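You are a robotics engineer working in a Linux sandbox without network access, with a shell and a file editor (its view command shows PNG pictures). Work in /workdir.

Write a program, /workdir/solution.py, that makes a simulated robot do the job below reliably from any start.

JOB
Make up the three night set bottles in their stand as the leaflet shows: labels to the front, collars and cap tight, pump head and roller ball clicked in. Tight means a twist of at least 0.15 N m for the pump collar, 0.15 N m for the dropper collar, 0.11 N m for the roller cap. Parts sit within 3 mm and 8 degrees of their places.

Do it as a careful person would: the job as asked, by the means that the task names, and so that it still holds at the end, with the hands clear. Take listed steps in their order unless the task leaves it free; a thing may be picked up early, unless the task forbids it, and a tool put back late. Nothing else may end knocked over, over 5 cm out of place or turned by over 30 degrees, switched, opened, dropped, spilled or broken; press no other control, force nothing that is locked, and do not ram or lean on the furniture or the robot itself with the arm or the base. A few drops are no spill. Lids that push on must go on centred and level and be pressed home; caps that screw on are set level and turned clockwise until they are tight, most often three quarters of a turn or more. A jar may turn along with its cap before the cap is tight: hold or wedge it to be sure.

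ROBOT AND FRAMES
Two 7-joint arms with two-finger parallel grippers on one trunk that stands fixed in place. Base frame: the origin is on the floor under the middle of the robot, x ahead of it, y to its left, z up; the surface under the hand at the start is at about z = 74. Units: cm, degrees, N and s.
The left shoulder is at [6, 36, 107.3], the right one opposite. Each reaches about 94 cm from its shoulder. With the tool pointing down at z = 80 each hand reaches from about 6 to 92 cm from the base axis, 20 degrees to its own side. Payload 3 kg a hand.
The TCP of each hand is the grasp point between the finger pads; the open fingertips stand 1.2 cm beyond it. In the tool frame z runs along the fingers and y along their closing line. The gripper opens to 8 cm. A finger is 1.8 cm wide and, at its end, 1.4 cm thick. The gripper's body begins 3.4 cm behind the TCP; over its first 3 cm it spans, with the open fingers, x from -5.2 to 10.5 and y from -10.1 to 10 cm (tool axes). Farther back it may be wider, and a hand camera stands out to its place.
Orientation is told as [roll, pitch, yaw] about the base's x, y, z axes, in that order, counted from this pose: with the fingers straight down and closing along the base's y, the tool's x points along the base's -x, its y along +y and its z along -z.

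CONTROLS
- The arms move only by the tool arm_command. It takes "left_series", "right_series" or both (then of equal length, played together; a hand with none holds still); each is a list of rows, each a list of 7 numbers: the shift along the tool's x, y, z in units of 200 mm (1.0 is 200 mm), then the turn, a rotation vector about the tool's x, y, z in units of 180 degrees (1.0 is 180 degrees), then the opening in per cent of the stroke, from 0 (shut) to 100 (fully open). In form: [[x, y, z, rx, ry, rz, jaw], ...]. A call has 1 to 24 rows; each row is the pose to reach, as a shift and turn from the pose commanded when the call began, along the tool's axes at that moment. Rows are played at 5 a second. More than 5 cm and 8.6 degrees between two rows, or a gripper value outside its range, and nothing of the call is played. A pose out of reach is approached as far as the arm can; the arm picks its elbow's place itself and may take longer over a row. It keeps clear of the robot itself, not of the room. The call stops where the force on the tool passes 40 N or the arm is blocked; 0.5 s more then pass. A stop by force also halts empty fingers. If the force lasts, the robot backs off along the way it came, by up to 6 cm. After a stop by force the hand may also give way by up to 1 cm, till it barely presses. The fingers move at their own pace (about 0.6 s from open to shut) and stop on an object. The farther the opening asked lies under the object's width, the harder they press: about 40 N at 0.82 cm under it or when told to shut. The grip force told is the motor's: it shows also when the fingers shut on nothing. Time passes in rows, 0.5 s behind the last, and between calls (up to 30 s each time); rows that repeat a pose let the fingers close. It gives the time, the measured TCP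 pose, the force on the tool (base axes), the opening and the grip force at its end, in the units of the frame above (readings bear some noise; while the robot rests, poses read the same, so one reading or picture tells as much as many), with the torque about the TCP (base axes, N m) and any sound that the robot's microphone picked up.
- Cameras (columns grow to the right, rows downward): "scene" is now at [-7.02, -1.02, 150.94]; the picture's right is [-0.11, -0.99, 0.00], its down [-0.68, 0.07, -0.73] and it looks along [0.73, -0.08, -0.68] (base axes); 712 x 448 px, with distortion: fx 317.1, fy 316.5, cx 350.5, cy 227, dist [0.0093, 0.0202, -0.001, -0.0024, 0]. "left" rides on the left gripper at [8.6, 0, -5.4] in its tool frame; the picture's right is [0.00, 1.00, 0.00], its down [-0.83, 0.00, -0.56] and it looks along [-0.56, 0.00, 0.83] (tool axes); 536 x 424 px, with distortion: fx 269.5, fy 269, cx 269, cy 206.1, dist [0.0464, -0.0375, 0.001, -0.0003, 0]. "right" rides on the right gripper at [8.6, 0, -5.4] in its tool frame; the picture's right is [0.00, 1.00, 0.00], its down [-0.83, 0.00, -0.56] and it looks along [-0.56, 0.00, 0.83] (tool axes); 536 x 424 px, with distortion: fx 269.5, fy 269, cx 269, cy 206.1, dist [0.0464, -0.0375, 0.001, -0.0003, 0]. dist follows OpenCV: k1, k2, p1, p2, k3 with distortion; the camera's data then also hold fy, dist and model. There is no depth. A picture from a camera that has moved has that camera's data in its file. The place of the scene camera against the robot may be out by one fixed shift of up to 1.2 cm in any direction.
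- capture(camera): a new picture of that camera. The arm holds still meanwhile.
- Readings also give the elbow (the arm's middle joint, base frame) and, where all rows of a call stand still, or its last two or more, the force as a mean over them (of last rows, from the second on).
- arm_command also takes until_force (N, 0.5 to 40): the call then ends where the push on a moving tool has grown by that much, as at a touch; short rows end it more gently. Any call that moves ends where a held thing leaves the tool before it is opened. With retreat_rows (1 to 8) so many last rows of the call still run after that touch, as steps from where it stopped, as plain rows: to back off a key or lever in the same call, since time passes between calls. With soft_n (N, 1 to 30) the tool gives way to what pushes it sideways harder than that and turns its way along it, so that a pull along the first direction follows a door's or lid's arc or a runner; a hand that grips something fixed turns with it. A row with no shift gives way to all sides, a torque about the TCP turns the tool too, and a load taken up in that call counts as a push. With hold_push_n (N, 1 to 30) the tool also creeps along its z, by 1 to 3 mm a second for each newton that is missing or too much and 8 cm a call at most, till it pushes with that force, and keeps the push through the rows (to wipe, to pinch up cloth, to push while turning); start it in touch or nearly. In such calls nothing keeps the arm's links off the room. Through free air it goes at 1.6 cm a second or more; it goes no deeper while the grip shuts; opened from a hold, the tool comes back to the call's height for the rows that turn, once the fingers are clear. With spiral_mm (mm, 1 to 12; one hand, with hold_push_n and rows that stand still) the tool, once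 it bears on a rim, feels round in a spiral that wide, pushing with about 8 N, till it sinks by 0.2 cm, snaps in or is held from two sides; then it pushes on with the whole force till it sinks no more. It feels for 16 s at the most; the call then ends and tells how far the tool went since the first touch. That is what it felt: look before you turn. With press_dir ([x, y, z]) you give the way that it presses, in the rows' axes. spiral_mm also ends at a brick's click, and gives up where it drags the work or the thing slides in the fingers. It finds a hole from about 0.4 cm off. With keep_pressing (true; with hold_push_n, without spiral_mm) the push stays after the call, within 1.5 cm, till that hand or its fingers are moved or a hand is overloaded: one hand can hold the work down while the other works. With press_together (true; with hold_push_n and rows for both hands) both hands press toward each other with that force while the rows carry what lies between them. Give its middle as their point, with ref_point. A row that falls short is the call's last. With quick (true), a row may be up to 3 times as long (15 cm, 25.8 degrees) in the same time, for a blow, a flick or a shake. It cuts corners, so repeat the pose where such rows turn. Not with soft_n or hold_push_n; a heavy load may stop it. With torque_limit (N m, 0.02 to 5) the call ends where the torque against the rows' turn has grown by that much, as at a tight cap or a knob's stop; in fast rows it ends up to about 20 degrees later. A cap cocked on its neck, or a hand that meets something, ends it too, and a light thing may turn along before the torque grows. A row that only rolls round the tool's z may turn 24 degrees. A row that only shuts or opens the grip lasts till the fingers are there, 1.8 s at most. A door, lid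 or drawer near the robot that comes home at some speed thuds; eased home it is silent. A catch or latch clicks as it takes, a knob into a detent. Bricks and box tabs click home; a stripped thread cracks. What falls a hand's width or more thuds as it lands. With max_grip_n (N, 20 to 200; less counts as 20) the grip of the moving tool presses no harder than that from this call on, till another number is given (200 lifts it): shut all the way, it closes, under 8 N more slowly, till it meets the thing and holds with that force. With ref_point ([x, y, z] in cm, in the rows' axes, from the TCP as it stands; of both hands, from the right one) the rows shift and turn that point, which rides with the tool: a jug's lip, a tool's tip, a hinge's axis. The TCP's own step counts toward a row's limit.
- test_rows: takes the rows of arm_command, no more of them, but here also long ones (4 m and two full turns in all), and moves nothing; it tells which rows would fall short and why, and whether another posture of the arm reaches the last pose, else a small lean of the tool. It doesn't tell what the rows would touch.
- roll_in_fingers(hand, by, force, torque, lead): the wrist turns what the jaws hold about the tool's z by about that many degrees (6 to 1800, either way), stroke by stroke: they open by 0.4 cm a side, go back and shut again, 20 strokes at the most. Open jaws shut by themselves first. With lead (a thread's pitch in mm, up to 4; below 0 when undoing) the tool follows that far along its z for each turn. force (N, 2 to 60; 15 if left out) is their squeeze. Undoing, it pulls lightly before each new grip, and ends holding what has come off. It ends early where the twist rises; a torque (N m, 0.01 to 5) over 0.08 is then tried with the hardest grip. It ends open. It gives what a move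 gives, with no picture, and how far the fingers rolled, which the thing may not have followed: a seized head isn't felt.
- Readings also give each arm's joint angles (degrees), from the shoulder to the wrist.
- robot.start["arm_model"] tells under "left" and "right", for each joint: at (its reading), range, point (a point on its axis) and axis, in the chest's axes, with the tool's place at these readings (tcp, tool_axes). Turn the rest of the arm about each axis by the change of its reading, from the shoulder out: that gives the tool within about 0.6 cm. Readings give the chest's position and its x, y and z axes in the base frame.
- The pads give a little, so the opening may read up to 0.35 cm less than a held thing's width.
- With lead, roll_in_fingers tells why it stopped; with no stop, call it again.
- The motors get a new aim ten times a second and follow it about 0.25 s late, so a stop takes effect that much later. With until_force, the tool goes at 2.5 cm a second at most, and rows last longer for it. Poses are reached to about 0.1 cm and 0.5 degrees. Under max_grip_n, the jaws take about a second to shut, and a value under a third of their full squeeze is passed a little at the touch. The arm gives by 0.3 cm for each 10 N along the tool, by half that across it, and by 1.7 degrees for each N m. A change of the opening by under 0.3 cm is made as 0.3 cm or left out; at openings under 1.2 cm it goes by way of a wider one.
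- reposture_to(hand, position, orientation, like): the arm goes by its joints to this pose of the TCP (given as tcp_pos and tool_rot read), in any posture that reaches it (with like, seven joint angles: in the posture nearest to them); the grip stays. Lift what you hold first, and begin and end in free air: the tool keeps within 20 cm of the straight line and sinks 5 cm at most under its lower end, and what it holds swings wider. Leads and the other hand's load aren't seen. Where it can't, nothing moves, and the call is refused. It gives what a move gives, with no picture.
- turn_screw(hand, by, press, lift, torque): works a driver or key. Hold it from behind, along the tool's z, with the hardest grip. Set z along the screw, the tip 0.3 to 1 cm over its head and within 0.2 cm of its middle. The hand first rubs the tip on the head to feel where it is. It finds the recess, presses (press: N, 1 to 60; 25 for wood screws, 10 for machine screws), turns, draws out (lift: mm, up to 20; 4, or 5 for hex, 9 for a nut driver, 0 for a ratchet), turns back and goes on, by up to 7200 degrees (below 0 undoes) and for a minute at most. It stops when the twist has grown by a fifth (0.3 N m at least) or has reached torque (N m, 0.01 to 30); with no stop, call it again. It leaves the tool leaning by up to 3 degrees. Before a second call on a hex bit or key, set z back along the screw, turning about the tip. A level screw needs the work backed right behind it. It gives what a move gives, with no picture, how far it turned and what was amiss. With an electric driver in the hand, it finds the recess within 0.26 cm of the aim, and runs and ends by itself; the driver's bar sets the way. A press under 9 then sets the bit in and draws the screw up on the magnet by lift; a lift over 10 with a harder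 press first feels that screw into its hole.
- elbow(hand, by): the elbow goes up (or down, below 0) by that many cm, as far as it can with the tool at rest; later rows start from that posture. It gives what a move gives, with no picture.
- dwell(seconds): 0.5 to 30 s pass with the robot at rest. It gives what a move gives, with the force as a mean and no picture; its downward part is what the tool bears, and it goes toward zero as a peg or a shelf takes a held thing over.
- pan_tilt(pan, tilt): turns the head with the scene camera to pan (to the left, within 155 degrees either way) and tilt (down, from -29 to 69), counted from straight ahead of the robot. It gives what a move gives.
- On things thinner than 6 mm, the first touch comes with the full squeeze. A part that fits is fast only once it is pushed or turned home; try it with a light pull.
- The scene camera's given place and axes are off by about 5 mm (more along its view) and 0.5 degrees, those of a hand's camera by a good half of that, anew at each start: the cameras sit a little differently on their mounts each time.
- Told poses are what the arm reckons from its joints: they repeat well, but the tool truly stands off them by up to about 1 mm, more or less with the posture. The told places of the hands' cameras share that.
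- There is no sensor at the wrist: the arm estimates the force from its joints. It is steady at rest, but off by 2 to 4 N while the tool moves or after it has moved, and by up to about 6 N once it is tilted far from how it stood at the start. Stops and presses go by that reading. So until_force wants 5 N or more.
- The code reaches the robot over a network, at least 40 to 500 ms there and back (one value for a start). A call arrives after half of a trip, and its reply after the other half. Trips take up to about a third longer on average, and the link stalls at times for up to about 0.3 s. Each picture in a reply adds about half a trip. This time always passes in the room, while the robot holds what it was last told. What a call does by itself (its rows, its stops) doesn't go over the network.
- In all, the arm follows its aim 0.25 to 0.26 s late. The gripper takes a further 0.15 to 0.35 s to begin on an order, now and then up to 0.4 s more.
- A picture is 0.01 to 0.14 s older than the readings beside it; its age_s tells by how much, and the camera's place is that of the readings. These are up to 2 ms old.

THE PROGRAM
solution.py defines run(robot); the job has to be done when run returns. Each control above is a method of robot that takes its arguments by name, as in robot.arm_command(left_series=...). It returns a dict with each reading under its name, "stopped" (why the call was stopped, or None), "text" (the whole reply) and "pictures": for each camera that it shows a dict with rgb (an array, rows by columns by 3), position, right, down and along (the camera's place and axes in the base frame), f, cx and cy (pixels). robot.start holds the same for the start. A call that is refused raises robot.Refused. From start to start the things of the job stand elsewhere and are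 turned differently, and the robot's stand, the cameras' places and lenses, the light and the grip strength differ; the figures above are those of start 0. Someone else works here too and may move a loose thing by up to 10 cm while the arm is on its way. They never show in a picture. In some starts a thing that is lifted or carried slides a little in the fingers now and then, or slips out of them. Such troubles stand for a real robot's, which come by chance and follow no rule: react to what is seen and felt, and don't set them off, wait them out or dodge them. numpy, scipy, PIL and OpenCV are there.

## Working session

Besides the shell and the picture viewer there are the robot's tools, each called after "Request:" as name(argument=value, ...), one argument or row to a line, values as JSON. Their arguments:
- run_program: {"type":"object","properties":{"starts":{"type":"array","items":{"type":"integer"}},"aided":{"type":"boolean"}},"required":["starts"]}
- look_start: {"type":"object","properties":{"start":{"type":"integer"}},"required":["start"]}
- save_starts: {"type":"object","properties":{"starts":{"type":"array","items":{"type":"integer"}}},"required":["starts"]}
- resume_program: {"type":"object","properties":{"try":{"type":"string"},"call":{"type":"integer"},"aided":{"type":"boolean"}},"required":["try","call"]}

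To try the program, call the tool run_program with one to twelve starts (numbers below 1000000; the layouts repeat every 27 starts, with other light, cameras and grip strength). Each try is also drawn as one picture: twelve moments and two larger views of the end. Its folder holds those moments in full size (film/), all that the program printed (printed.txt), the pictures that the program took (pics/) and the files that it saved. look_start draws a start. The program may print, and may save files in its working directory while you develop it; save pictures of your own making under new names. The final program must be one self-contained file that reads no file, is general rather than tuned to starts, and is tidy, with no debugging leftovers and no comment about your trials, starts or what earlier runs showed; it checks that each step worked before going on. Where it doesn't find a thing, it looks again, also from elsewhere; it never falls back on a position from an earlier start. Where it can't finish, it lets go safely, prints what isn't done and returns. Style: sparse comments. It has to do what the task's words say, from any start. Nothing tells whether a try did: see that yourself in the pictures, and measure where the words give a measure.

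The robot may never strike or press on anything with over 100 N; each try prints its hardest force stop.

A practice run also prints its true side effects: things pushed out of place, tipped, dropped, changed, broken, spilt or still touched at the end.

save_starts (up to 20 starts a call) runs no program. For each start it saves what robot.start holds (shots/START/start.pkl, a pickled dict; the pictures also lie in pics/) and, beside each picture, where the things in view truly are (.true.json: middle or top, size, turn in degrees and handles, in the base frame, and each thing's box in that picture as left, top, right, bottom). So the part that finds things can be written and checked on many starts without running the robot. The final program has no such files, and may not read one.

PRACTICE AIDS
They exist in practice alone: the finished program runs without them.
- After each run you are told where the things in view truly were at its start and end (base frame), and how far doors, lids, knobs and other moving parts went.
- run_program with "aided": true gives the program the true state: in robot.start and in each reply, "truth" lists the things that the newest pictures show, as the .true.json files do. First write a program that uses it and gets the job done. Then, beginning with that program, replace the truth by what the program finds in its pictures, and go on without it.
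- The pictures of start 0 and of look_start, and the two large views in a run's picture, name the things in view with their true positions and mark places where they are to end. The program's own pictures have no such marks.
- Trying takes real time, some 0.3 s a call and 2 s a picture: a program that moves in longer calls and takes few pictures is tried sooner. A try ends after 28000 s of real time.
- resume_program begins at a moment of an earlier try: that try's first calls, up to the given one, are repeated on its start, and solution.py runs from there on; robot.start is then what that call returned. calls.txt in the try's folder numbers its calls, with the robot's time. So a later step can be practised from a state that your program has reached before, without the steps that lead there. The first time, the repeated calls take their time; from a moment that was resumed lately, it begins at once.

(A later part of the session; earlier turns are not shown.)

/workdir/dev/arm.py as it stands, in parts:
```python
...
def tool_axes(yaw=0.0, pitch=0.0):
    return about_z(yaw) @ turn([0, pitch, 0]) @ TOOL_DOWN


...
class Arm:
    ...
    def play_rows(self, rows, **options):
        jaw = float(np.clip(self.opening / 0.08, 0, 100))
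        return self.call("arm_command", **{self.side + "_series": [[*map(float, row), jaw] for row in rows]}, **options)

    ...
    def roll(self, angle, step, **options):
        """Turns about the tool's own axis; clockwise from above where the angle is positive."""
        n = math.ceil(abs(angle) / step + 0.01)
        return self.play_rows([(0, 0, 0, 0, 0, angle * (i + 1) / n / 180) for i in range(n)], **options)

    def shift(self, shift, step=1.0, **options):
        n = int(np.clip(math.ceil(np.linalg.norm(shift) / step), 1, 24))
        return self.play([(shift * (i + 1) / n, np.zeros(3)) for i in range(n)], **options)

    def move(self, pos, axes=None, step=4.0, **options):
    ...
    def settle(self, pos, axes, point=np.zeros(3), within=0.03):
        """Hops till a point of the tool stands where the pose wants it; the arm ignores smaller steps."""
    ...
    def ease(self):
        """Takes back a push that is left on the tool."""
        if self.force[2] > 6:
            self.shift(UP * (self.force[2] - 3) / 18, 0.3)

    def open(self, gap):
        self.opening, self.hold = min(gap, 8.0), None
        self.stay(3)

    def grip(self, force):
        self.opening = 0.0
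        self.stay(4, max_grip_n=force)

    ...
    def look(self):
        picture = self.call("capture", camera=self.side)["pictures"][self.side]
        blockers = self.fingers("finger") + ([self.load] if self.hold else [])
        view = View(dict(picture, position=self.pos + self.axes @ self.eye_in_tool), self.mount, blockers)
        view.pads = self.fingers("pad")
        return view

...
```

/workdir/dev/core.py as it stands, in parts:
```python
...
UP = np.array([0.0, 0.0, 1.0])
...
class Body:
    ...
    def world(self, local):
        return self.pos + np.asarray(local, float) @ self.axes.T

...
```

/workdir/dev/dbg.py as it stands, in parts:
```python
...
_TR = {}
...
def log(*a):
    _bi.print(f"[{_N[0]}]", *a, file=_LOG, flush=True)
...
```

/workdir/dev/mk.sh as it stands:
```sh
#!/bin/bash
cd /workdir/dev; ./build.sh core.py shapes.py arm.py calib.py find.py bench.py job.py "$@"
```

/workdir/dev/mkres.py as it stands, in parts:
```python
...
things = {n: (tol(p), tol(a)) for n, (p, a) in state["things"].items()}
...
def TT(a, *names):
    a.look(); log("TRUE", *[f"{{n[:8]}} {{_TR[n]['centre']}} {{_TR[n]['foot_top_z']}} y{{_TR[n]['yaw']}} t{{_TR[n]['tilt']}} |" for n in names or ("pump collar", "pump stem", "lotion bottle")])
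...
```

```bash
cd /workdir; ls -d runs/04[5-8]*; head -3 runs/047*/calls.txt | cut -c1-200; tail -14 runs/047*/solution.py | cut -c1-220; grep -av "^\[[0-9]*\]   " runs/047*/log.txt | cut -c1-150 | head -12; grep -a "^\[[0-9]*\]   " runs/047*/log.txt | head -12 | cut -c1-170
```

```text
runs/045_start3
runs/046_start3
runs/047_start3
runs/048_start3
1 1.2 s arm_command
2 2.6 s arm_command
3 3.4 s arm_command
        a.open(4.4); a.move(C + UP * .3, tool_axes(Y), 1); a.settle(C, tool_axes(Y), within=.06); a.grip(60)
    def check(tag):
        a.move([*C[:2], a.pos[2] + .6], tool_axes(a.yaw), .3); a.look()
        up = _TR["lotion bottle"]["foot_top_z"][0] > 74.95
        log("RESULT", tag, "ENGAGED" if up else "free", _TR["pump stem"]["foot_top_z"], _TR["pump collar"]["foot_top_z"])
        a.shift([0, 0, -.6], .3)
        return up
    X = np.array([73.43, 10.57, 84.85])
    a.open(4.4); a.move(X + UP * .3, tool_axes(75), 1); a.settle(X, tool_axes(75), within=.05); a.grip(60)
    for i in range(19):
        r = a.play([(UP * -.003 * k, UP * -3.4 * k) for k in (1, 2, 3)] + [(UP * -.009, UP * -10.2)] * 2)
        a.look()
        log("STEP", i, "hand", round(a.yaw, 1), "Tz", r["left_ft_torque"][2], "collar", _TR["pump collar"]["yaw"], _TR["pump collar"]["foot_top_z"], "bottle", _TR["lotion bottle"]["yaw"], "stand", _TR["stand"]["yaw"], r.
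    a.open(4.4); a.shift([0, 0, 5]); TT()
[7] STEP 0 hand 65.0 Tz -0.08 collar 158.0 [83.6, 85.4] bottle -97.0 stand -95.0 None
[9] STEP 1 hand 54.8 Tz 0.08 collar 148.0 [83.6, 85.4] bottle -97.0 stand -95.0 None
[11] STEP 2 hand 44.7 Tz 0.02 collar 138.0 [83.6, 85.4] bottle -97.0 stand -95.0 None
[13] STEP 3 hand 34.4 Tz 0.03 collar 127.0 [83.6, 85.4] bottle -97.0 stand -95.0 None
[15] STEP 4 hand 24.5 Tz 0.14 collar 117.0 [83.6, 85.4] bottle -97.0 stand -95.0 None
[17] STEP 5 hand 14.4 Tz 0.16 collar 107.0 [83.6, 85.4] bottle -97.0 stand -95.0 None
[19] STEP 6 hand 3.9 Tz 0.07 collar 104.0 [83.6, 85.4] bottle -97.0 stand -95.0 None
[21] STEP 7 hand -5.9 Tz 0.42 collar 99.0 [83.6, 85.4] bottle -97.0 stand -95.0 None
[23] STEP 8 hand -15.8 Tz 0.45 collar 90.0 [83.6, 85.4] bottle -101.0 stand -99.0 None
[25] STEP 9 hand -26.4 Tz 0.47 collar 80.0 [83.6, 85.4] bottle -109.0 stand -107.0 None
[27] STEP 10 hand -36.5 Tz 0.39 collar 70.0 [83.6, 85.4] bottle -117.0 stand -115.0 None
[29] STEP 11 hand -46.6 Tz 0.24 collar 59.0 [83.6, 85.4] bottle -125.0 stand -124.0 None
[1]   405s l arm_3  p[73.45 10.56 88.96] r[0.2, -0.3, 74.9] F[0.2, 0.2, 1.4] Tz0.25 g4.43/0.0 stops so far: 1, the hardest at 56 N
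[2]   406s l arm_5  p[73.43 10.55 85.21] r[0.0, 0.2, 74.9] F[-1.0, -0.1, 2.2] Tz-0.2 g4.43/0.1 stops so far: 1, the hardest at 56 N
[3]   407s l arm_2  p[73.44 10.67 84.81] r[0.1, 0.2, 74.9] F[-1.7, 0.1, 2.3] Tz0.0 g4.43/0.0 stops so far: 1, the hardest at 56 N
[4]   408s l arm_2  p[73.46 10.57 84.9 ] r[0.0, 0.2, 74.9] F[0.4, -0.5, 1.6] Tz0.04 g4.43/0.1 stops so far: 1, the hardest at 56 N
[5]   410s l arm_4 {'max_grip_n': 60} p[73.44 10.57 84.77] r[0.0, 0.2, 74.9] F[-1.3, -1.8, 2.1] Tz0.01 g3.16/31.6 stops so far: 1, the hardest at 56 N
[6]   412s l arm_5  p[73.44 10.56 84.78] r[0.0, 0.1, 65.0] F[-1.1, 1.1, 1.6] Tz-0.08 g3.16/32.2 stops so far: 1, the hardest at 56 N
[7]   capture left
[8]   413s l arm_5  p[73.44 10.56 84.76] r[0.0, 0.1, 54.8] F[-1.2, -0.4, 1.6] Tz0.08 g3.16/32.0 stops so far: 1, the hardest at 56 N
[9]   capture left
[10]   415s l arm_5  p[73.43 10.56 84.75] r[0.0, 0.1, 44.7] F[-0.4, -1.4, 2.5] Tz0.02 g3.16/32.5 stops so far: 1, the hardest at 56 N
[11]   capture left
[12]   416s l arm_5  p[73.43 10.57 84.74] r[0.0, 0.2, 34.4] F[-1.2, -0.7, 0.9] Tz0.03 g3.16/31.9 stops so far: 1, the hardest at 56 N
```

```bash
cd /workdir; tail -22 runs/045*/solution.py | cut -c1-220; grep -av "^\[[0-9]*\]   " runs/045*/log.txt | cut -c1-175 | grep -a -A2 "85.2\]" | head -20; echo; tail -12 runs/046*/solution.py | cut -c1-200;  grep -av "^\[[0-9]*\]   " runs/046*/log.txt | cut -c1-175 | head -14
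```

```text
        a.open(4.4); a.move(C + UP * .3, tool_axes(Y), 1); a.settle(C, tool_axes(Y), within=.06); a.grip(60)
    def check(tag):
        a.move([*C[:2], a.pos[2] + .6], tool_axes(a.yaw), .3); a.look()
        up = _TR["lotion bottle"]["foot_top_z"][0] > 74.95
        log("RESULT", tag, "ENGAGED" if up else "free", _TR["pump stem"]["foot_top_z"], _TR["pump collar"]["foot_top_z"])
        a.shift([0, 0, -.6], .3)
        return up
    A = tool_axes(-4); X = np.array([73.44, 10.57, 0])
    caught = lambda: _TR["pump collar"]["centre"][2] < 85.29
    a.open(4.4); a.move(a.pos, A); TT()
    for h in (3, 4, 5, 6) * 6:
        t = _TR["pump stem"]; g = np.array([73.46, 10.56, t["foot_top_z"][1] - .7])
        a.opening = 2.4
        a.move(g + UP * .3, A, 1.5); a.settle(g, A, within=.08); a.grip(40)
        a.move(X + UP * (87.95 + h), A, 1); a.settle(X + UP * (87.65 + h), A, within=.05)
        a.open(2.4); TT(); log("DROP both", h, caught(), _TR["pump collar"]["centre"], _TR["pump collar"]["tilt"], _TR["pump stem"]["tilt"], a.pos)
        if caught():
            a.opening = 4.4; g = X + UP * 86.1
            a.move(g + UP * .3, A, 1.5); a.settle(g, A, within=.08); a.grip(40)
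            a.play([(UP * .012 * k, UP * 8 * k) for k in range(1, 13)]); a.shift([0, 0, .2]); a.open(4.4); a.move(X + UP * 89, A); TT()
            if caught(): log("STILL"); break
    a.shift([0, 0, 5]); TT()
[87] TRUE pump col [73.4, 10.6, 85.2] [84.3, 86.1] y-27.0 t0 | pump ste [73.5, 10.6, 82.9] [77.7, 88.2] y-53.0 t1 | lotion b [73.4, 10.6, 79.8] [74.8, 84.8] y-94.0 t0 |
[87] DROP both 5 True [73.4, 10.6, 85.2] 0 1 [73.41 10.59 92.68]
[95] TRUE pump col [73.4, 10.6, 85.4] [84.4, 86.4] y69.0 t2 | pump ste [73.5, 10.6, 83.1] [77.9, 88.4] y-31.0 t2 | lotion b [73.4, 10.6, 79.8] [74.8, 84.8] y-94.0 t0 |
[103] TRUE pump col [73.4, 10.6, 85.4] [84.5, 86.3] y70.0 t1 | pump ste [73.5, 10.6, 83.1] [77.9, 88.3] y-30.0 t1 | lotion b [73.4, 10.6, 79.8] [74.8, 84.8] y-94.0 t0 |
--
[137] TRUE pump col [73.4, 10.6, 85.2] [84.3, 86.1] y66.0 t0 | pump ste [73.5, 10.6, 82.9] [77.7, 88.2] y-36.0 t1 | lotion b [73.4, 10.6, 79.8] [74.8, 84.8] y-95.0 t0 |
[137] DROP both 6 True [73.4, 10.6, 85.2] 0 1 [73.46 10.58 93.64]
[145] TRUE pump col [73.4, 10.6, 85.4] [84.4, 86.4] y162.0 t2 | pump ste [73.5, 10.6, 83.1] [77.9, 88.4] y-5.0 t2 | lotion b [73.4, 10.6, 79.8] [74.8, 84.8] y-94.0 t0 |
[154] TRUE pump col [73.4, 10.6, 85.4] [84.4, 86.3] y164.0 t2 | pump ste [73.5, 10.6, 83.1] [77.9, 88.4] y-1.0 t2 | lotion b [73.4, 10.6, 79.8] [74.8, 84.8] y-95.0 t0 |

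        a.move(P + UP * .3, A, 2.5); a.settle(P, A, within=.05)
        a.open(w); TT(); log("DROP", kind, h, dx, caught(), _TR["pump collar"]["centre"], _TR["pump collar"]["tilt"], _TR["pump stem"]["tilt"], a.pos)
        if _TR["pump collar"]["centre"][2] > 85.6 or caught():
            t = _TR["pump collar"]; c = caught()
            if t["centre"][2] < 84: break
            a.opening = 4.4; g = np.r_[t["centre"][:2], t["centre"][2] + .85]
            a.move(g, A, 2.5); a.grip(40)
            if c: a.play([(UP * .024 * k, UP * 16 * k) for k in range(1, 6)]); a.shift([0, 0, .2])
            else: a.move(X + UP * (a.pos[2] + .3), A); a.shift([0, 0, -2], .1, until_force=6)
            a.open(4.4); a.move(X + UP * 89, A); TT()
            if caught(): log("STILL"); break
    a.shift([0, 0, 5]); TT()
[3] TRUE pump col [73.4, 10.5, 85.4] [84.4, 86.3] y-23.0 t1 | pump ste [73.5, 10.6, 83.1] [77.9, 88.4] y-55.0 t1 | lotion b [73.4, 10.6, 79.8] [74.8, 84.8] y-95.0 t0 |
[11] TRUE pump col [73.4, 10.6, 85.4] [84.4, 86.4] y-24.0 t2 | pump ste [73.5, 10.6, 83.1] [77.9, 88.4] y-55.0 t2 | lotion b [73.4, 10.5, 79.8] [74.8, 84.8] y-95.0 t0 |
[11] DROP both 6 0.1 False [73.4, 10.6, 85.4] 2 2 [73.51 10.6  93.69]
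[17] TRUE pump col [73.4, 10.5, 85.4] [84.4, 86.4] y-19.0 t2 | pump ste [73.5, 10.6, 83.1] [77.9, 88.4] y-50.0 t2 | lotion b [73.4, 10.6, 79.8] [74.8, 84.8] y-95.0 t0 |
[17] DROP both 4 0.1 False [73.4, 10.5, 85.4] 2 2 [73.55 10.55 91.64]
[23] TRUE pump col [73.4, 10.5, 85.4] [84.4, 86.4] y-18.0 t2 | pump ste [73.5, 10.6, 83.1] [77.9, 88.4] y-50.0 t2 | lotion b [73.4, 10.6, 79.8] [74.8, 84.8] y-95.0 t0 |
[23] DROP collar 3.6 0.05 False [73.4, 10.5, 85.4] 2 2 [73.46 10.54 89.81]
[29] TRUE pump col [73.4, 10.5, 85.4] [84.4, 86.4] y-13.0 t2 | pump ste [73.5, 10.6, 83.1] [77.9, 88.4] y-49.0 t2 | lotion b [73.4, 10.6, 79.8] [74.8, 84.8] y-94.0 t0 |
[29] DROP both 6 0.16 False [73.4, 10.5, 85.4] 2 2 [73.65 10.56 93.72]
[37] TRUE pump col [73.4, 10.6, 85.4] [84.4, 86.4] y-12.0 t2 | pump ste [73.5, 10.6, 83.1] [77.9, 88.4] y-48.0 t2 | lotion b [73.4, 10.6, 79.8] [74.8, 84.8] y-94.0 t0 |
[37] DROP both 6 0.1 False [73.4, 10.6, 85.4] 2 2 [73.55 10.57 93.62]
[44] TRUE pump col [73.4, 10.6, 85.2] [84.3, 86.1] y-12.0 t0 | pump ste [73.5, 10.6, 83.0] [77.7, 88.2] y-50.0 t1 | lotion b [73.4, 10.6, 79.8] [74.8, 84.8] y-95.0 t0 |
[44] DROP both 4 0.1 True [73.4, 10.6, 85.2] 0 1 [73.54 10.54 91.63]
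[51] TRUE pump col [73.4, 10.6, 85.4] [84.4, 86.4] y67.0 t2 | pump ste [73.5, 10.6, 83.1] [77.9, 88.4] y-28.0 t2 | lotion b [73.4, 10.6, 79.8] [74.8, 84.8] y-94.0 t0 |
```

```bash
cd /workdir/dev; cat > x10.py <<'E'
def experiment(job):
    a, b = job.arms
    P = a.pos.copy(); A = a.axes; bottle = job.things["lotion bottle"]
    Q = np.r_[bottle.world((0, 0, 10))[:2], 85.9]; log(P, Q); TT(a)
    a.open(4.2); a.move(Q + UP * .3, A, 1); a.settle(Q, A, within=.04); TT(a); a.grip(40); TT(a)
    a.shift(-.6 * UP, .3); TT(a)
    for j in range(14):
        a.roll(4 if j < 8 else 10, 2); log("TURN", round(a.yaw, 1), a.twist, a.force); TT(a)
    a.ease(); a.open(4.2); TT(a)
E
python3 mkres.py 069_start3 331 x10.py
```

```text
['lotion bottle', 'serum bottle', 'eye gel bottle', 'pump stem', 'pump collar'] None
```

Request:
resume_program(
  try="069_start3",
  call=331,
  aided=true,
)

```text
start 3: the program ran to its end; ended at 493 s after 40 calls; force stops 0; side effects: none; picture: runs/070_start3/film.png
truly, at the start (base frame, cm): bottle stand middle [72.9, 4.2, 75.4], turned -94.0 degrees; lotion bottle middle [76.0, 34.5, 79.4], turned -76.0 degrees; serum bottle middle [77.2, -14.7, 78.4], turned -104.0 degrees; eye gel bottle middle [76.0, 24.0, 78.0], turned -102.0 degrees; pump stem middle [76.5, 41.0, 79.8], turned -90.0 degrees; dropper pipette middle [79.5, -31.5, 79.2], turned -84.0 degrees; pump collar middle [69.0, 37.0, 75.3], turned -90.0 degrees; pump head middle [69.2, 27.8, 75.3], turned -20.0 degrees; dropper collar middle [70.6, -18.9, 75.3], turned -84.0 degrees; roller ball middle [72.6, -32.3, 75.7], turned -84.0 degrees; roller cap middle [75.2, -24.5, 76.0], turned -84.0 degrees; left serum tray middle [73.0, 31.5, 78.2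], turned -90.0 degrees; right serum tray middle [75.0, -22.5, 77.3], turned -84.0 degrees
truly, at the end (base frame, cm): bottle stand middle [72.9, 4.2, 75.4], turned -95.0 degrees; lotion bottle middle [73.4, 10.5, 79.8], turned -95.0 degrees; serum bottle middle [72.9, 4.2, 78.8], turned -94.0 degrees; eye gel bottle middle [72.4, -1.8, 78.4], turned -94.0 degrees; pump stem middle [73.5, 10.6, 83.1], turned -117.0 degrees; dropper pipette middle [79.5, -31.5, 79.2], turned -84.0 degrees; pump collar middle [73.5, 10.5, 85.4], turned 168.0 degrees; pump head middle [69.2, 27.8, 75.3], turned -20.0 degrees; dropper collar middle [70.6, -18.9, 75.3], turned -84.0 degrees; roller ball middle [72.6, -32.3, 75.7], turned -84.0 degrees; roller cap middle [75.2, -24.5, 76.0], turned -84.0 degrees; left serum tray middle [73.0, 31.5, 78.2], turned -90.0 degrees; night set leaflet middle [105.0, 15.0, 87.3], turned -88.0 degrees; right serum tray middle [75.0, -22.5, 77.3], turned -84.0 degrees
```

```bash
cd /workdir; grep -av "^\[[0-9]*\]   " $(ls -d runs/* | tail -1)/log.txt | cut -c1-190 | head -42
```

```text
[0] [73.46 10.56 88.13] [73.45 10.57 85.9 ]
[1] TRUE pump col [73.4, 10.6, 85.2] [84.3, 86.1] y-99.0 t0 | pump ste [73.6, 10.6, 82.9] [77.7, 88.2] y-95.0 t1 | lotion b [73.4, 10.6, 79.8] [74.8, 84.8] y-95.0 t0 |
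[5] TRUE pump col [73.4, 10.6, 85.2] [84.3, 86.1] y-99.0 t0 | pump ste [73.6, 10.6, 82.9] [77.7, 88.2] y-95.0 t1 | lotion b [73.4, 10.6, 79.8] [74.8, 84.8] y-95.0 t0 |
[7] TRUE pump col [73.5, 10.5, 85.3] [84.4, 86.3] y-99.0 t1 | pump ste [73.5, 10.6, 83.1] [77.9, 88.3] y-96.0 t1 | lotion b [73.4, 10.6, 79.8] [74.8, 84.8] y-95.0 t0 |
[9] TRUE pump col [73.6, 10.5, 85.3] [84.4, 86.3] y-99.0 t1 | pump ste [73.6, 10.6, 83.1] [77.9, 88.3] y-96.0 t1 | lotion b [73.5, 10.6, 79.8] [74.8, 84.8] y-94.0 t1 |
[10] TURN -8.1 0.01 [-3.1  0.8 12.9]
[11] TRUE pump col [73.6, 10.5, 85.3] [84.4, 86.3] y-103.0 t1 | pump ste [73.6, 10.5, 83.1] [77.8, 88.3] y-97.0 t1 | lotion b [73.5, 10.6, 79.8] [74.8, 84.8] y-95.0 t1 |
[12] TURN -12.1 0.13 [-3.7  1.2 11.8]
[13] TRUE pump col [73.5, 10.5, 85.3] [84.4, 86.2] y-107.0 t1 | pump ste [73.6, 10.6, 83.1] [77.8, 88.3] y-97.0 t1 | lotion b [73.5, 10.6, 79.8] [74.8, 84.8] y-95.0 t0 |
[14] TURN -16.2 0.13 [-4.4  2.  15.1]
[15] TRUE pump col [73.5, 10.5, 85.3] [84.4, 86.3] y-111.0 t1 | pump ste [73.6, 10.5, 83.1] [77.8, 88.3] y-98.0 t1 | lotion b [73.5, 10.5, 79.8] [74.8, 84.8] y-95.0 t0 |
[16] TURN -20.3 0.14 [-2.8  1.8 12.9]
[17] TRUE pump col [73.5, 10.5, 85.3] [84.4, 86.3] y-115.0 t1 | pump ste [73.6, 10.5, 83.1] [77.8, 88.3] y-98.0 t1 | lotion b [73.5, 10.5, 79.8] [74.8, 84.8] y-95.0 t1 |
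[18] TURN -24.2 0.08 [-5.8 -0.5 14.1]
[19] TRUE pump col [73.5, 10.5, 85.3] [84.4, 86.3] y-119.0 t1 | pump ste [73.6, 10.5, 83.1] [77.8, 88.3] y-99.0 t1 | lotion b [73.5, 10.5, 79.8] [74.8, 84.8] y-95.0 t1 |
[20] TURN -28.3 0.08 [-3.6  1.  12.2]
[21] TRUE pump col [73.5, 10.5, 85.3] [84.4, 86.3] y-123.0 t1 | pump ste [73.6, 10.5, 83.1] [77.8, 88.3] y-100.0 t1 | lotion b [73.4, 10.5, 79.8] [74.8, 84.8] y-95.0 t0 |
[22] TURN -32.0 0.01 [-2.7  0.1 12.1]
[23] TRUE pump col [73.5, 10.5, 85.3] [84.4, 86.3] y-127.0 t1 | pump ste [73.6, 10.5, 83.1] [77.8, 88.3] y-100.0 t1 | lotion b [73.4, 10.5, 79.8] [74.8, 84.8] y-95.0 t0 |
[24] TURN -36.3 0.07 [-3.2  0.7 13.7]
[25] TRUE pump col [73.5, 10.5, 85.3] [84.4, 86.3] y-131.0 t1 | pump ste [73.6, 10.5, 83.1] [77.8, 88.3] y-101.0 t1 | lotion b [73.4, 10.5, 79.8] [74.8, 84.8] y-95.0 t0 |
[26] TURN -46.2 -0.02 [-5.5 -0.9 15.8]
[27] TRUE pump col [73.6, 10.5, 85.3] [84.4, 86.3] y-141.0 t2 | pump ste [73.6, 10.5, 83.1] [77.8, 88.3] y-103.0 t2 | lotion b [73.5, 10.5, 79.8] [74.8, 84.8] y-95.0 t1 |
[28] TURN -56.2 0.1 [-3.1  0.7 13.1]
[29] TRUE pump col [73.6, 10.5, 85.3] [84.4, 86.3] y-151.0 t2 | pump ste [73.6, 10.5, 83.1] [77.8, 88.3] y-104.0 t2 | lotion b [73.5, 10.5, 79.8] [74.8, 84.8] y-95.0 t1 |
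[30] TURN -66.0 0.16 [-4.1  0.9 12. ]
[31] TRUE pump col [73.5, 10.5, 85.3] [84.4, 86.3] y-161.0 t2 | pump ste [73.6, 10.5, 83.1] [77.8, 88.3] y-106.0 t2 | lotion b [73.5, 10.5, 79.8] [74.8, 84.8] y-95.0 t1 |
[32] TURN -76.1 0.0 [-3.8  1.4 13.4]
[33] TRUE pump col [73.5, 10.5, 85.3] [84.4, 86.3] y-171.0 t2 | pump ste [73.6, 10.6, 83.1] [77.8, 88.3] y-108.0 t2 | lotion b [73.5, 10.5, 79.8] [74.8, 84.8] y-95.0 t1 |
[34] TURN -86.1 0.01 [-4.   1.7 11.8]
[35] TRUE pump col [73.5, 10.5, 85.3] [84.3, 86.3] y179.0 t2 | pump ste [73.6, 10.6, 83.1] [77.8, 88.3] y-115.0 t2 | lotion b [73.5, 10.5, 79.8] [74.8, 84.8] y-95.0 t0 |
[36] TURN -96.2 0.07 [-3.2  1.4 13.2]
[37] TRUE pump col [73.5, 10.5, 85.3] [84.4, 86.3] y169.0 t2 | pump ste [73.6, 10.6, 83.1] [77.8, 88.3] y-117.0 t2 | lotion b [73.5, 10.5, 79.8] [74.8, 84.8] y-95.0 t0 |
[40] TRUE pump col [73.5, 10.5, 85.4] [84.4, 86.3] y168.0 t1 | pump ste [73.5, 10.6, 83.1] [77.9, 88.3] y-117.0 t1 | lotion b [73.4, 10.5, 79.8] [74.8, 84.8] y-95.0 t0 |
[40] END 
  stand [72.9, 4.2, 75.4] y-95.0 t0 
  lotion bottle [73.4, 10.5, 79.8] y-95.0 t0 
  serum bottle [72.9, 4.2, 78.8] y-94.0 t0 
  eye gel bottle [72.4, -1.8, 78.4] y-94.0 t0 
  pump stem [73.5, 10.6, 83.1] y-117.0 t1 
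  pipette [79.5, -31.5, 79.2] y-84.0 t0 
  pump collar [73.5, 10.5, 85.4] y168.0 t1 
```

```bash
cd /workdir/dev; cat > x10.py <<'E'
def experiment(job):
    a, b = job.arms
    P = a.pos.copy(); A = a.axes; bottle = job.things["lotion bottle"]
    Q = np.r_[bottle.world((0, 0, 10))[:2], 86.3]
    def S(tag): a.look(); log(tag, round(a.yaw, 1), a.twist, a.force, a.pos, *[f"{_TR[n]['centre'][2]} y{_TR[n]['yaw']} t{_TR[n]['tilt']} |" for n in ("pump collar", "pump stem", "lotion bottle")])
    a.open(3.7); A = tool_axes(a.yaw + 45); a.move(Q + UP * .3, A, 1); a.settle(Q, A, within=.04); S("at")
    a.opening = 0
    a.play_rows([(0, 0, .06 * k / 20, 0, 0, 3 * k / 180) for k in range(1, 16)], max_grip_n=40); S("closed")
    for j in range(6):
        a.roll(10, 3); S("turn")
    a.ease(); a.open(4.2); S("open")
E
python3 mkres.py 069_start3 331 x10.py; cat > lg.sh <<'E'
#!/bin/bash
# lg.sh [run] : step log of a run without the END block
d=${1:-$(ls -d /workdir/runs/* | tail -1)}; grep -av "^\[[0-9]*\]   " $d/log.txt | sed '/\] END/,$d' | cut -c1-${W:-190}
E
chmod +x lg.sh
```

```text
['lotion bottle', 'serum bottle', 'eye gel bottle', 'pump stem', 'pump collar'] None
```

Request:
resume_program(
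  try="069_start3",
  call=331,
  aided=true,
)

```text
start 3: the program ran to its end; ended at 483 s after 21 calls; force stops 0; side effects: none; picture: runs/071_start3/film.png
truly, at the start (base frame, cm): bottle stand middle [72.9, 4.2, 75.4], turned -94.0 degrees; lotion bottle middle [76.0, 34.5, 79.4], turned -76.0 degrees; serum bottle middle [77.2, -14.7, 78.4], turned -104.0 degrees; eye gel bottle middle [76.0, 24.0, 78.0], turned -102.0 degrees; pump stem middle [76.5, 41.0, 79.8], turned -90.0 degrees; dropper pipette middle [79.5, -31.5, 79.2], turned -84.0 degrees; pump collar middle [69.0, 37.0, 75.3], turned -90.0 degrees; pump head middle [69.2, 27.8, 75.3], turned -20.0 degrees; dropper collar middle [70.6, -18.9, 75.3], turned -84.0 degrees; roller ball middle [72.6, -32.3, 75.7], turned -84.0 degrees; roller cap middle [75.2, -24.5, 76.0], turned -84.0 degrees; left serum tray middle [73.0, 31.5, 78.2], turned -90.0 degrees; right serum tray middle [75.0, -22.5, 77.3], turned -84.0 degrees
truly, at the end (base frame, cm): bottle stand middle [72.9, 4.2, 75.4], turned -95.0 degrees; lotion bottle middle [73.4, 10.6, 79.8], turned -96.0 degrees; serum bottle middle [72.9, 4.2, 78.8], turned -94.0 degrees; eye gel bottle middle [72.4, -1.8, 78.4], turned -94.0 degrees; pump stem middle [73.5, 10.6, 83.1], turned -104.0 degrees; dropper pipette middle [79.5, -31.5, 79.2], turned -84.0 degrees; pump collar middle [73.4, 10.6, 85.4], turned 160.0 degrees; pump head middle [69.2, 27.8, 75.3], turned -20.0 degrees; dropper collar middle [70.6, -18.9, 75.3], turned -84.0 degrees; roller ball middle [72.6, -32.3, 75.7], turned -84.0 degrees; roller cap middle [75.2, -24.5, 76.0], turned -84.0 degrees; left serum tray middle [73.0, 31.5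, 78.2], turned -90.0 degrees; night set leaflet middle [105.0, 15.0, 87.3], turned -88.0 degrees; right serum tray middle [75.0, -22.5, 77.3], turned -84.0 degrees
```

```bash
cd /workdir; dev/lg.sh
```

```text
[4] at 40.7 -0.02 [-1.8 -1.2  2.5] [73.43 10.59 86.29] 85.2 y-99.0 t0 | 82.9 y-95.0 t1 | 79.8 y-95.0 t0 |
[6] closed -4.2 0.02 [-4.1  0.2 16.6] [73.56 10.55 86.32] 85.3 y-141.0 t1 | 83.1 y-99.0 t1 | 79.8 y-96.0 t1 |
[8] turn -14.2 -0.02 [-2.9 -0.2 18.6] [73.59 10.56 86.32] 85.3 y-151.0 t1 | 83.1 y-99.0 t1 | 79.8 y-96.0 t1 |
[10] turn -24.1 0.01 [-1.8  0.5 14.5] [73.58 10.55 86.32] 85.3 y-161.0 t1 | 83.1 y-100.0 t1 | 79.8 y-96.0 t1 |
[12] turn -34.3 0.15 [-6.8  0.2 15.7] [73.6  10.55 86.32] 85.3 y-171.0 t1 | 83.1 y-101.0 t1 | 79.8 y-96.0 t1 |
[14] turn -44.2 0.14 [-4.1  2.2 15.6] [73.54 10.51 86.31] 85.3 y179.0 t1 | 83.1 y-101.0 t1 | 79.8 y-96.0 t1 |
[16] turn -54.3 0.07 [-5.1  0.6 17.7] [73.58 10.52 86.31] 85.3 y169.0 t1 | 83.1 y-102.0 t1 | 79.8 y-96.0 t1 |
[18] turn -64.2 0.01 [-4.3 -1.  15.5] [73.59 10.53 86.31] 85.3 y159.0 t1 | 83.1 y-105.0 t1 | 79.8 y-96.0 t1 |
[21] open -64.3 -0.01 [-0.5 -1.8  1.8] [73.54 10.54 86.36] 85.4 y160.0 t2 | 83.1 y-104.0 t2 | 79.8 y-96.0 t0 |
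```

```bash
cd /workdir; for r in 039 040; do echo "### $r"; tail -16 runs/${r}_*/solution.py | grep -v "^    def \|^        a.look(); log" | cut -c1-200 | tail -9; grep -av "^\[[0-9]*\]   " runs/${r}_*/log.txt | cut -c1-150 | head -22; done
```

```text
### 039
        a.shift([0, 0, -.12]); TT()
    a.shift([0, 0, .6]); TT()
    a.shift([0, 0, .6]); TT()
    a.shift([0, 0, -1.2], .2); TT()
    for i in range(6):
        a.play([(np.zeros(3), UP * -2 * k) for k in range(1, 6)]); TT()
    a.shift([0, 0, .6]); TT()
    a.shift([0, 0, -.6]); TT()
    a.open(4.4); TT()
[5] PICK pump collar share 0.7636663317680359 [69.045 36.995 74.415] d [ 0.045 -0.005  0.003] -90.00000000000011
[9] grasp [-0.025  0.045  1.645]
[14] HELD pump collar moved [ 0.041  0.001 -0.12 ] [-0.   2.9  0. ] score 0.5 0.33 gap 3.1
[20] hover miss [ 0.005 -0.016  0.275]
[21] TRUE [73.41 10.53 86.74] [-2.1  0.2  2. ] pump col [73.4, 10.5, 85.9] [85.0, 86.9] y-22.0 t0 | lotion b [73.4, 10.6, 79.8] [74.8, 84.8] y-95.0 t0
[23] TRUE [73.41 10.54 86.62] [-1.1 -1.2  2.1] pump col [73.4, 10.5, 85.8] [84.9, 86.7] y-22.0 t0 | lotion b [73.4, 10.6, 79.8] [74.8, 84.8] y-95.0 t0
[25] TRUE [73.41 10.54 86.48] [-1.2 -0.2  2.4] pump col [73.4, 10.5, 85.7] [84.8, 86.6] y-22.0 t0 | lotion b [73.4, 10.6, 79.8] [74.8, 84.8] y-95.0 t0
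[27] TRUE [73.4  10.54 86.38] [-1.4 -0.1  2.9] pump col [73.4, 10.5, 85.6] [84.7, 86.5] y-22.0 t0 | lotion b [73.4, 10.6, 79.8] [74.8, 84.8] y-95.0 t0
[29] TRUE [73.39 10.52 86.25] [ 0.4 -0.2  2.7] pump col [73.4, 10.5, 85.5] [84.6, 86.4] y-22.0 t0 | lotion b [73.4, 10.6, 79.8] [74.8, 84.8] y-95.0 t0
[31] TRUE [73.41 10.55 86.13] [-0.8 -0.5  3.1] pump col [73.4, 10.5, 85.3] [84.4, 86.3] y-22.0 t0 | lotion b [73.4, 10.6, 79.8] [74.8, 84.8] y-95.0 t0
[33] TRUE [73.39 10.55 86.01] [-0.3  0.2  3. ] pump col [73.4, 10.5, 85.2] [84.3, 86.1] y-22.0 t0 | lotion b [73.4, 10.5, 79.8] [74.8, 84.8] y-94.0 t0
[35] TRUE [73.39 10.56 86.  ] [-0.4  0.   4.6] pump col [73.4, 10.5, 85.2] [84.3, 86.1] y-22.0 t0 | lotion b [73.4, 10.5, 79.8] [74.8, 84.8] y-94.0 t0
[37] TRUE [73.39 10.56 86.  ] [-0.4  0.2  6.4] pump col [73.4, 10.5, 85.2] [84.3, 86.1] y-22.0 t0 | lotion b [73.4, 10.5, 79.8] [74.8, 84.8] y-94.0 t0
[39] TRUE [73.41 10.56 85.99] [-1.5  0.8  9.9] pump col [73.4, 10.5, 85.2] [84.3, 86.1] y-22.0 t0 | lotion b [73.4, 10.5, 79.8] [74.8, 84.8] y-94.0 t0
[41] TRUE [73.38 10.55 86.19] [-0.1  0.9  0.2] pump col [73.4, 10.5, 85.4] [84.5, 86.3] y-22.0 t0 | lotion b [73.4, 10.5, 80.0] [75.0, 85.0] y-94.0 t0
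[43] TRUE [73.37 10.59 86.76] [ 0.9 -0.4  1.3] pump col [73.4, 10.5, 86.0] [85.1, 86.9] y-22.0 t0 | lotion b [73.4, 10.5, 80.6] [75.6, 85.6] y-94.0 t0
[45] TRUE [73.43 10.55 86.  ] [-3.   1.2  8.2] pump col [73.4, 10.5, 85.2] [84.3, 86.1] y-22.0 t0 | lotion b [73.4, 10.5, 79.8] [74.8, 84.8] y-94.0 t0
[47] TRUE [73.47 10.55 85.99] [-2.4  0.   8.2] pump col [73.5, 10.5, 85.2] [84.3, 86.1] y-33.0 t0 | lotion b [73.4, 10.5, 79.8] [74.8, 84.8] y-95.0 t0
[49] TRUE [73.45 10.56 85.98] [-0.8  0.3  8.8] pump col [73.4, 10.5, 85.2] [84.3, 86.1] y-42.0 t0 | lotion b [73.4, 10.5, 79.8] [74.8, 84.8] y-95.0 t0
[51] TRUE [73.44 10.56 85.97] [-0.8 -0.4  5.6] pump col [73.4, 10.5, 85.2] [84.3, 86.1] y-52.0 t0 | lotion b [73.4, 10.5, 79.8] [74.8, 84.8] y-95.0 t0
[53] TRUE [73.47 10.54 85.96] [-2.9  0.1  6.9] pump col [73.5, 10.5, 85.2] [84.3, 86.1] y-63.0 t0 | lotion b [73.4, 10.5, 79.8] [74.8, 84.8] y-95.0 t0
[55] TRUE [73.43 10.55 85.95] [-2.1 -1.4  6.4] pump col [73.4, 10.5, 85.2] [84.3, 86.1] y-73.0 t0 | lotion b [73.4, 10.5, 79.8] [74.8, 84.8] y-95.0 t0
### 040
        return up
    a.grip(60)
    z = 86.26
    for i in range(14):
        a.shift([0, 0, z - a.pos[2]], .15); TT("low")
        a.shift([0, 0, .5], .25); a.look()
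        if _TR["lotion bottle"]["foot_top_z"][0] > 74.9: TT("CAUGHT"); break
        z -= .02
    a.shift([0, 0, -.5]); TT("end")
[3] TRUE low [73.35 10.59 86.29] [-0.2 -0.1  1.2] pump col [73.4, 10.6, 85.5] [84.6, 86.4] y-15.0 t0 | lotion b [73.4, 10.6, 79.8] [74.8, 84.8] y-95.0
[7] TRUE low [73.36 10.59 86.23] [ 0.8 -0.9  1.3] pump col [73.4, 10.6, 85.5] [84.6, 86.4] y-15.0 t0 | lotion b [73.4, 10.6, 79.8] [74.8, 84.8] y-95.0
[11] TRUE low [73.45 10.57 86.18] [0.1 1.1 1.1] pump col [73.5, 10.5, 85.4] [84.5, 86.3] y-15.0 t0 | lotion b [73.4, 10.5, 79.8] [74.8, 84.8] y-94.0 t
[15] TRUE low [73.36 10.55 86.2 ] [ 0.5 -0.6  1. ] pump col [73.4, 10.5, 85.4] [84.5, 86.3] y-15.0 t0 | lotion b [73.4, 10.5, 79.8] [74.8, 84.8] y-94.
[19] TRUE low [73.43 10.56 86.22] [ 0.1 -1.1  0.4] pump col [73.4, 10.5, 85.4] [84.5, 86.4] y-15.0 t0 | lotion b [73.4, 10.5, 79.8] [74.8, 84.8] y-94.
[23] TRUE low [73.43 10.53 86.19] [0.1 0.3 3. ] pump col [73.4, 10.5, 85.4] [84.5, 86.3] y-15.0 t0 | lotion b [73.4, 10.5, 79.8] [74.8, 84.8] y-94.0 t
[27] TRUE low [73.44 10.52 86.14] [-1.9  0.6  1.7] pump col [73.4, 10.5, 85.4] [84.4, 86.3] y-15.0 t0 | lotion b [73.4, 10.5, 79.8] [74.8, 84.8] y-94.
[31] TRUE low [73.43 10.61 86.19] [-1.4  0.9  2.5] pump col [73.4, 10.5, 85.4] [84.5, 86.3] y-15.0 t0 | lotion b [73.4, 10.5, 79.8] [74.8, 84.8] y-94.
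[35] TRUE low [73.43 10.52 86.12] [-0.7  0.5  3.2] pump col [73.4, 10.5, 85.4] [84.5, 86.3] y-15.0 t0 | lotion b [73.4, 10.5, 79.8] [74.8, 84.8] y-94.
[39] TRUE low [73.43 10.55 86.14] [-1.2  1.   3.2] pump col [73.4, 10.5, 85.4] [84.5, 86.3] y-15.0 t0 | lotion b [73.4, 10.5, 79.8] [74.8, 84.8] y-94.
[43] TRUE low [73.42 10.53 86.09] [-2.1  0.5  1.2] pump col [73.4, 10.5, 85.3] [84.4, 86.2] y-15.0 t0 | lotion b [73.4, 10.5, 79.8] [74.8, 84.8] y-94.
[47] TRUE low [73.42 10.56 86.02] [-1.9 -0.9  1.9] pump col [73.4, 10.5, 85.2] [84.3, 86.2] y-15.0 t0 | lotion b [73.4, 10.6, 79.8] [74.8, 84.8] y-94.
[50] TRUE CAUGHT [73.39 10.58 86.45] [ 1.4 -0.7 -1.2] pump col [73.4, 10.5, 85.7] [84.8, 86.6] y-15.0 t0 | lotion b [73.4, 10.6, 80.3] [75.3, 85.3] y-
[52] TRUE end [73.39 10.56 86.03] [-1.2 -0.8  2.1] pump col [73.4, 10.5, 85.3] [84.4, 86.2] y-15.0 t0 | lotion b [73.4, 10.5, 79.8] [74.8, 84.9] y-94.
```

```bash
cd /workdir/dev; cat > x10.py <<'E'
def experiment(job):
    a, b = job.arms
    P = a.pos.copy(); A = a.axes; bottle = job.things["lotion bottle"]
    Q = np.r_[bottle.world((0, 0, 10))[:2], 87.6]
    def S(tag): a.look(); log(tag, round(a.yaw, 1), a.twist, a.force, a.pos, *[f"{_TR[n]['centre'][2]} y{_TR[n]['yaw']} t{_TR[n]['tilt']} |" for n in ("pump collar", "pump stem", "lotion bottle")])
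    a.open(2.2); A = tool_axes(a.yaw + 45); a.move(Q + UP * .3, A, 1); a.settle(Q, A, within=.04); S("at")
    for j in range(4):
        a.shift(-.55 * UP, .1); S("press")
    for j in range(8):
        a.roll(8, 2); S("turn")
    a.ease(); a.shift(UP); S("open")
E
python3 mkres.py 069_start3 331 x10.py
```

```text
['lotion bottle', 'serum bottle', 'eye gel bottle', 'pump stem', 'pump collar'] None
```

Request:
resume_program(
  try="069_start3",
  call=331,
  aided=true,
)

```text
start 3: the program ran to its end; ended at 492 s after 33 calls; force stops 0; side effects: none; picture: runs/072_start3/film.png
truly, at the start (base frame, cm): bottle stand middle [72.9, 4.2, 75.4], turned -94.0 degrees; lotion bottle middle [76.0, 34.5, 79.4], turned -76.0 degrees; serum bottle middle [77.2, -14.7, 78.4], turned -104.0 degrees; eye gel bottle middle [76.0, 24.0, 78.0], turned -102.0 degrees; pump stem middle [76.5, 41.0, 79.8], turned -90.0 degrees; dropper pipette middle [79.5, -31.5, 79.2], turned -84.0 degrees; pump collar middle [69.0, 37.0, 75.3], turned -90.0 degrees; pump head middle [69.2, 27.8, 75.3], turned -20.0 degrees; dropper collar middle [70.6, -18.9, 75.3], turned -84.0 degrees; roller ball middle [72.6, -32.3, 75.7], turned -84.0 degrees; roller cap middle [75.2, -24.5, 76.0], turned -84.0 degrees; left serum tray middle [73.0, 31.5, 78.2], turned -90.0 degrees; right serum tray middle [75.0, -22.5, 77.3], turned -84.0 degrees
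truly, at the end (base frame, cm): bottle stand middle [72.9, 4.2, 75.4], turned -95.0 degrees; lotion bottle middle [73.4, 10.6, 79.8], turned -96.0 degrees; serum bottle middle [72.9, 4.2, 78.8], turned -94.0 degrees; eye gel bottle middle [72.4, -1.8, 78.4], turned -94.0 degrees; pump stem middle [73.5, 10.6, 83.1], turned -101.0 degrees; dropper pipette middle [79.5, -31.5, 79.2], turned -84.0 degrees; pump collar middle [73.4, 10.6, 85.4], turned -160.0 degrees; pump head middle [69.2, 27.8, 75.3], turned -20.0 degrees; dropper collar middle [70.6, -18.9, 75.3], turned -84.0 degrees; roller ball middle [72.6, -32.3, 75.7], turned -84.0 degrees; roller cap middle [75.2, -24.5, 76.0], turned -84.0 degrees; left serum tray middle [73.0, 31.5, 78.2], turned -90.0 degrees; night set leaflet middle [105.0, 15.0, 87.3], turned -88.0 degrees; right serum tray middle [75.0, -22.5, 77.3], turned -84.0 degrees
```

```bash
cd /workdir; dev/lg.sh
```

```text
[6] at 41.2 -0.1 [-1.4  0.4  1.4] [73.45 10.6  87.58] 85.2 y-99.0 t0 | 82.9 y-95.0 t1 | 79.8 y-95.0 t0 |
[8] press 41.2 -0.08 [-1.8  0.4  9.3] [73.5  10.56 87.44] 85.3 y-98.0 t0 | 83.1 y-96.0 t0 | 79.8 y-95.0 t0 |
[10] press 41.3 -0.12 [-3.5  1.6 17.8] [73.55 10.54 87.44] 85.3 y-98.0 t0 | 83.1 y-96.0 t0 | 79.8 y-94.0 t0 |
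[12] press 41.3 -0.02 [-5.2  3.3 26.9] [73.58 10.54 87.45] 85.3 y-98.0 t0 | 83.0 y-96.0 t0 | 79.8 y-94.0 t0 |
[14] press 41.3 -0.03 [-7.9  4.2 35.2] [73.61 10.52 87.44] 85.3 y-98.0 t1 | 83.0 y-96.0 t1 | 79.8 y-94.0 t1 |
[16] turn 33.3 0.11 [-8.8  2.4 31.5] [73.62 10.49 87.42] 85.3 y-106.0 t1 | 83.0 y-97.0 t1 | 79.8 y-95.0 t1 |
[18] turn 25.5 0.07 [-9.2  0.9 32.2] [73.65 10.49 87.43] 85.3 y-114.0 t1 | 83.1 y-97.0 t1 | 79.8 y-95.0 t1 |
[20] turn 17.6 -0.03 [-8.6  0.8 33.8] [73.69 10.49 87.45] 85.3 y-122.0 t1 | 83.1 y-98.0 t1 | 79.8 y-95.0 t1 |
[22] turn 9.4 0.18 [-8.6  0.5 32.3] [73.69 10.5  87.46] 85.3 y-130.0 t1 | 83.1 y-99.0 t1 | 79.8 y-95.0 t1 |
[24] turn 1.4 0.12 [-8.9 -0.4 32.9] [73.67 10.47 87.46] 85.3 y-138.0 t1 | 83.1 y-100.0 t1 | 79.8 y-95.0 t1 |
[26] turn -6.4 0.14 [-8.5  2.9 34.9] [73.68 10.46 87.46] 85.3 y-146.0 t1 | 83.1 y-100.0 t1 | 79.8 y-95.0 t2 |
[28] turn -14.6 0.11 [-7.8 -0.3 34. ] [73.65 10.46 87.46] 85.3 y-154.0 t1 | 83.1 y-101.0 t1 | 79.8 y-96.0 t1 |
[30] turn -22.4 0.21 [-7.1 -0.6 32.3] [73.7  10.41 87.47] 85.3 y-160.0 t1 | 83.1 y-102.0 t1 | 79.8 y-96.0 t1 |
[33] open -22.8 -0.12 [-1.   1.3 -0.1] [73.44 10.67 88.04] 85.4 y-160.0 t0 | 83.1 y-101.0 t0 | 79.8 y-96.0 t0 |
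```

```bash
cd /workdir/dev; cat > x10.py <<'E'
def experiment(job):
    a, b = job.arms
    P = a.pos.copy(); A = a.axes; bottle = job.things["lotion bottle"]
    Q = np.r_[bottle.world((0, 0, 10))[:2], 87.7]
    def S(tag): a.look(); log(tag, round(a.yaw, 1), a.twist, a.force, a.pos, *[f"{_TR[n]['centre'][2]} y{_TR[n]['yaw']} t{_TR[n]['tilt']} |" for n in ("pump collar", "pump stem", "lotion bottle")])
    a.open(2.2); A = tool_axes(a.yaw + 70); a.move(Q + UP * .3, A, 1); a.settle(Q, A, within=.04); S("at")
    a.play_rows([(0, 0, .1 * k / 20, 0, 0, 7 * k / 180) for k in range(1, 16)]); S("rolled")
    for j in range(3):
        a.roll(8, 2); S("turn")
    a.ease(); a.shift(UP); S("open")
E
python3 mkres.py 069_start3 331 x10.py
```

```text
['lotion bottle', 'serum bottle', 'eye gel bottle', 'pump stem', 'pump collar'] None
```

Request:
resume_program(
  try="069_start3",
  call=331,
  aided=true,
)

```text
start 3: the program ran to its end; ended at 482 s after 19 calls; force stops 0; side effects: none; picture: runs/073_start3/film.png
truly, at the start (base frame, cm): bottle stand middle [72.9, 4.2, 75.4], turned -94.0 degrees; lotion bottle middle [76.0, 34.5, 79.4], turned -76.0 degrees; serum bottle middle [77.2, -14.7, 78.4], turned -104.0 degrees; eye gel bottle middle [76.0, 24.0, 78.0], turned -102.0 degrees; pump stem middle [76.5, 41.0, 79.8], turned -90.0 degrees; dropper pipette middle [79.5, -31.5, 79.2], turned -84.0 degrees; pump collar middle [69.0, 37.0, 75.3], turned -90.0 degrees; pump head middle [69.2, 27.8, 75.3], turned -20.0 degrees; dropper collar middle [70.6, -18.9, 75.3], turned -84.0 degrees; roller ball middle [72.6, -32.3, 75.7], turned -84.0 degrees; roller cap middle [75.2, -24.5, 76.0], turned -84.0 degrees; left serum tray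 middle [73.0, 31.5, 78.2], turned -90.0 degrees; right serum tray middle [75.0, -22.5, 77.3], turned -84.0 degrees
truly, at the end (base frame, cm): bottle stand middle [72.9, 4.2, 75.4], turned -95.0 degrees; lotion bottle middle [73.4, 10.6, 79.8], turned -94.0 degrees; serum bottle middle [72.9, 4.2, 78.8], turned -94.0 degrees; eye gel bottle middle [72.4, -1.8, 78.4], turned -94.0 degrees; pump stem middle [73.5, 10.6, 83.1], turned -116.0 degrees; dropper pipette middle [79.5, -31.5, 79.2], turned -84.0 degrees; pump collar middle [73.4, 10.6, 85.4], turned -173.0 degrees; pump head middle [69.2, 27.8, 75.3], turned -20.0 degrees; dropper collar middle [70.6, -18.9, 75.3], turned -84.0 degrees; roller ball middle [72.6, -32.3, 75.7], turned -84.0 degrees; roller cap middle [75.2, -24.5, 76.0], turned -84.0 degrees; left serum tray middle [73.0, 31.5, 78.2], turned -90.0 degrees; night set leaflet middle [105.0, 15.0, 87.3], turned -88.0 degrees; right serum tray middle [75.0, -22.5, 77.3], turned -84.0 degrees
```

```bash
cd /workdir; dev/lg.sh
```

```text
[8] at 65.5 -0.04 [-1.9 -1.1  1.8] [73.47 10.53 87.7 ] 85.2 y-99.0 t0 | 82.9 y-95.0 t1 | 79.8 y-95.0 t0 |
[10] rolled -39.5 0.0 [-7.4 -1.  20.8] [73.6  10.34 87.51] 85.4 y-150.0 t2 | 83.1 y-104.0 t2 | 79.8 y-95.0 t3 |
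[12] turn -47.4 -0.08 [-3.9  0.8 19.2] [73.62 10.37 87.52] 85.4 y-158.0 t2 | 83.1 y-107.0 t2 | 79.9 y-95.0 t3 |
[14] turn -55.3 0.02 [-4.5 -1.3 22. ] [73.69 10.4  87.56] 85.4 y-166.0 t2 | 83.1 y-111.0 t2 | 79.9 y-95.0 t4 |
[16] turn -63.4 0.1 [-5.  -2.5 19.5] [73.64 10.45 87.55] 85.4 y-174.0 t2 | 83.1 y-117.0 t2 | 79.9 y-95.0 t3 |
[19] open -63.4 -0.02 [-1.5 -1.3  0.3] [73.51 10.56 88.1 ] 85.4 y-173.0 t2 | 83.1 y-116.0 t2 | 79.8 y-94.0 t0 |
```

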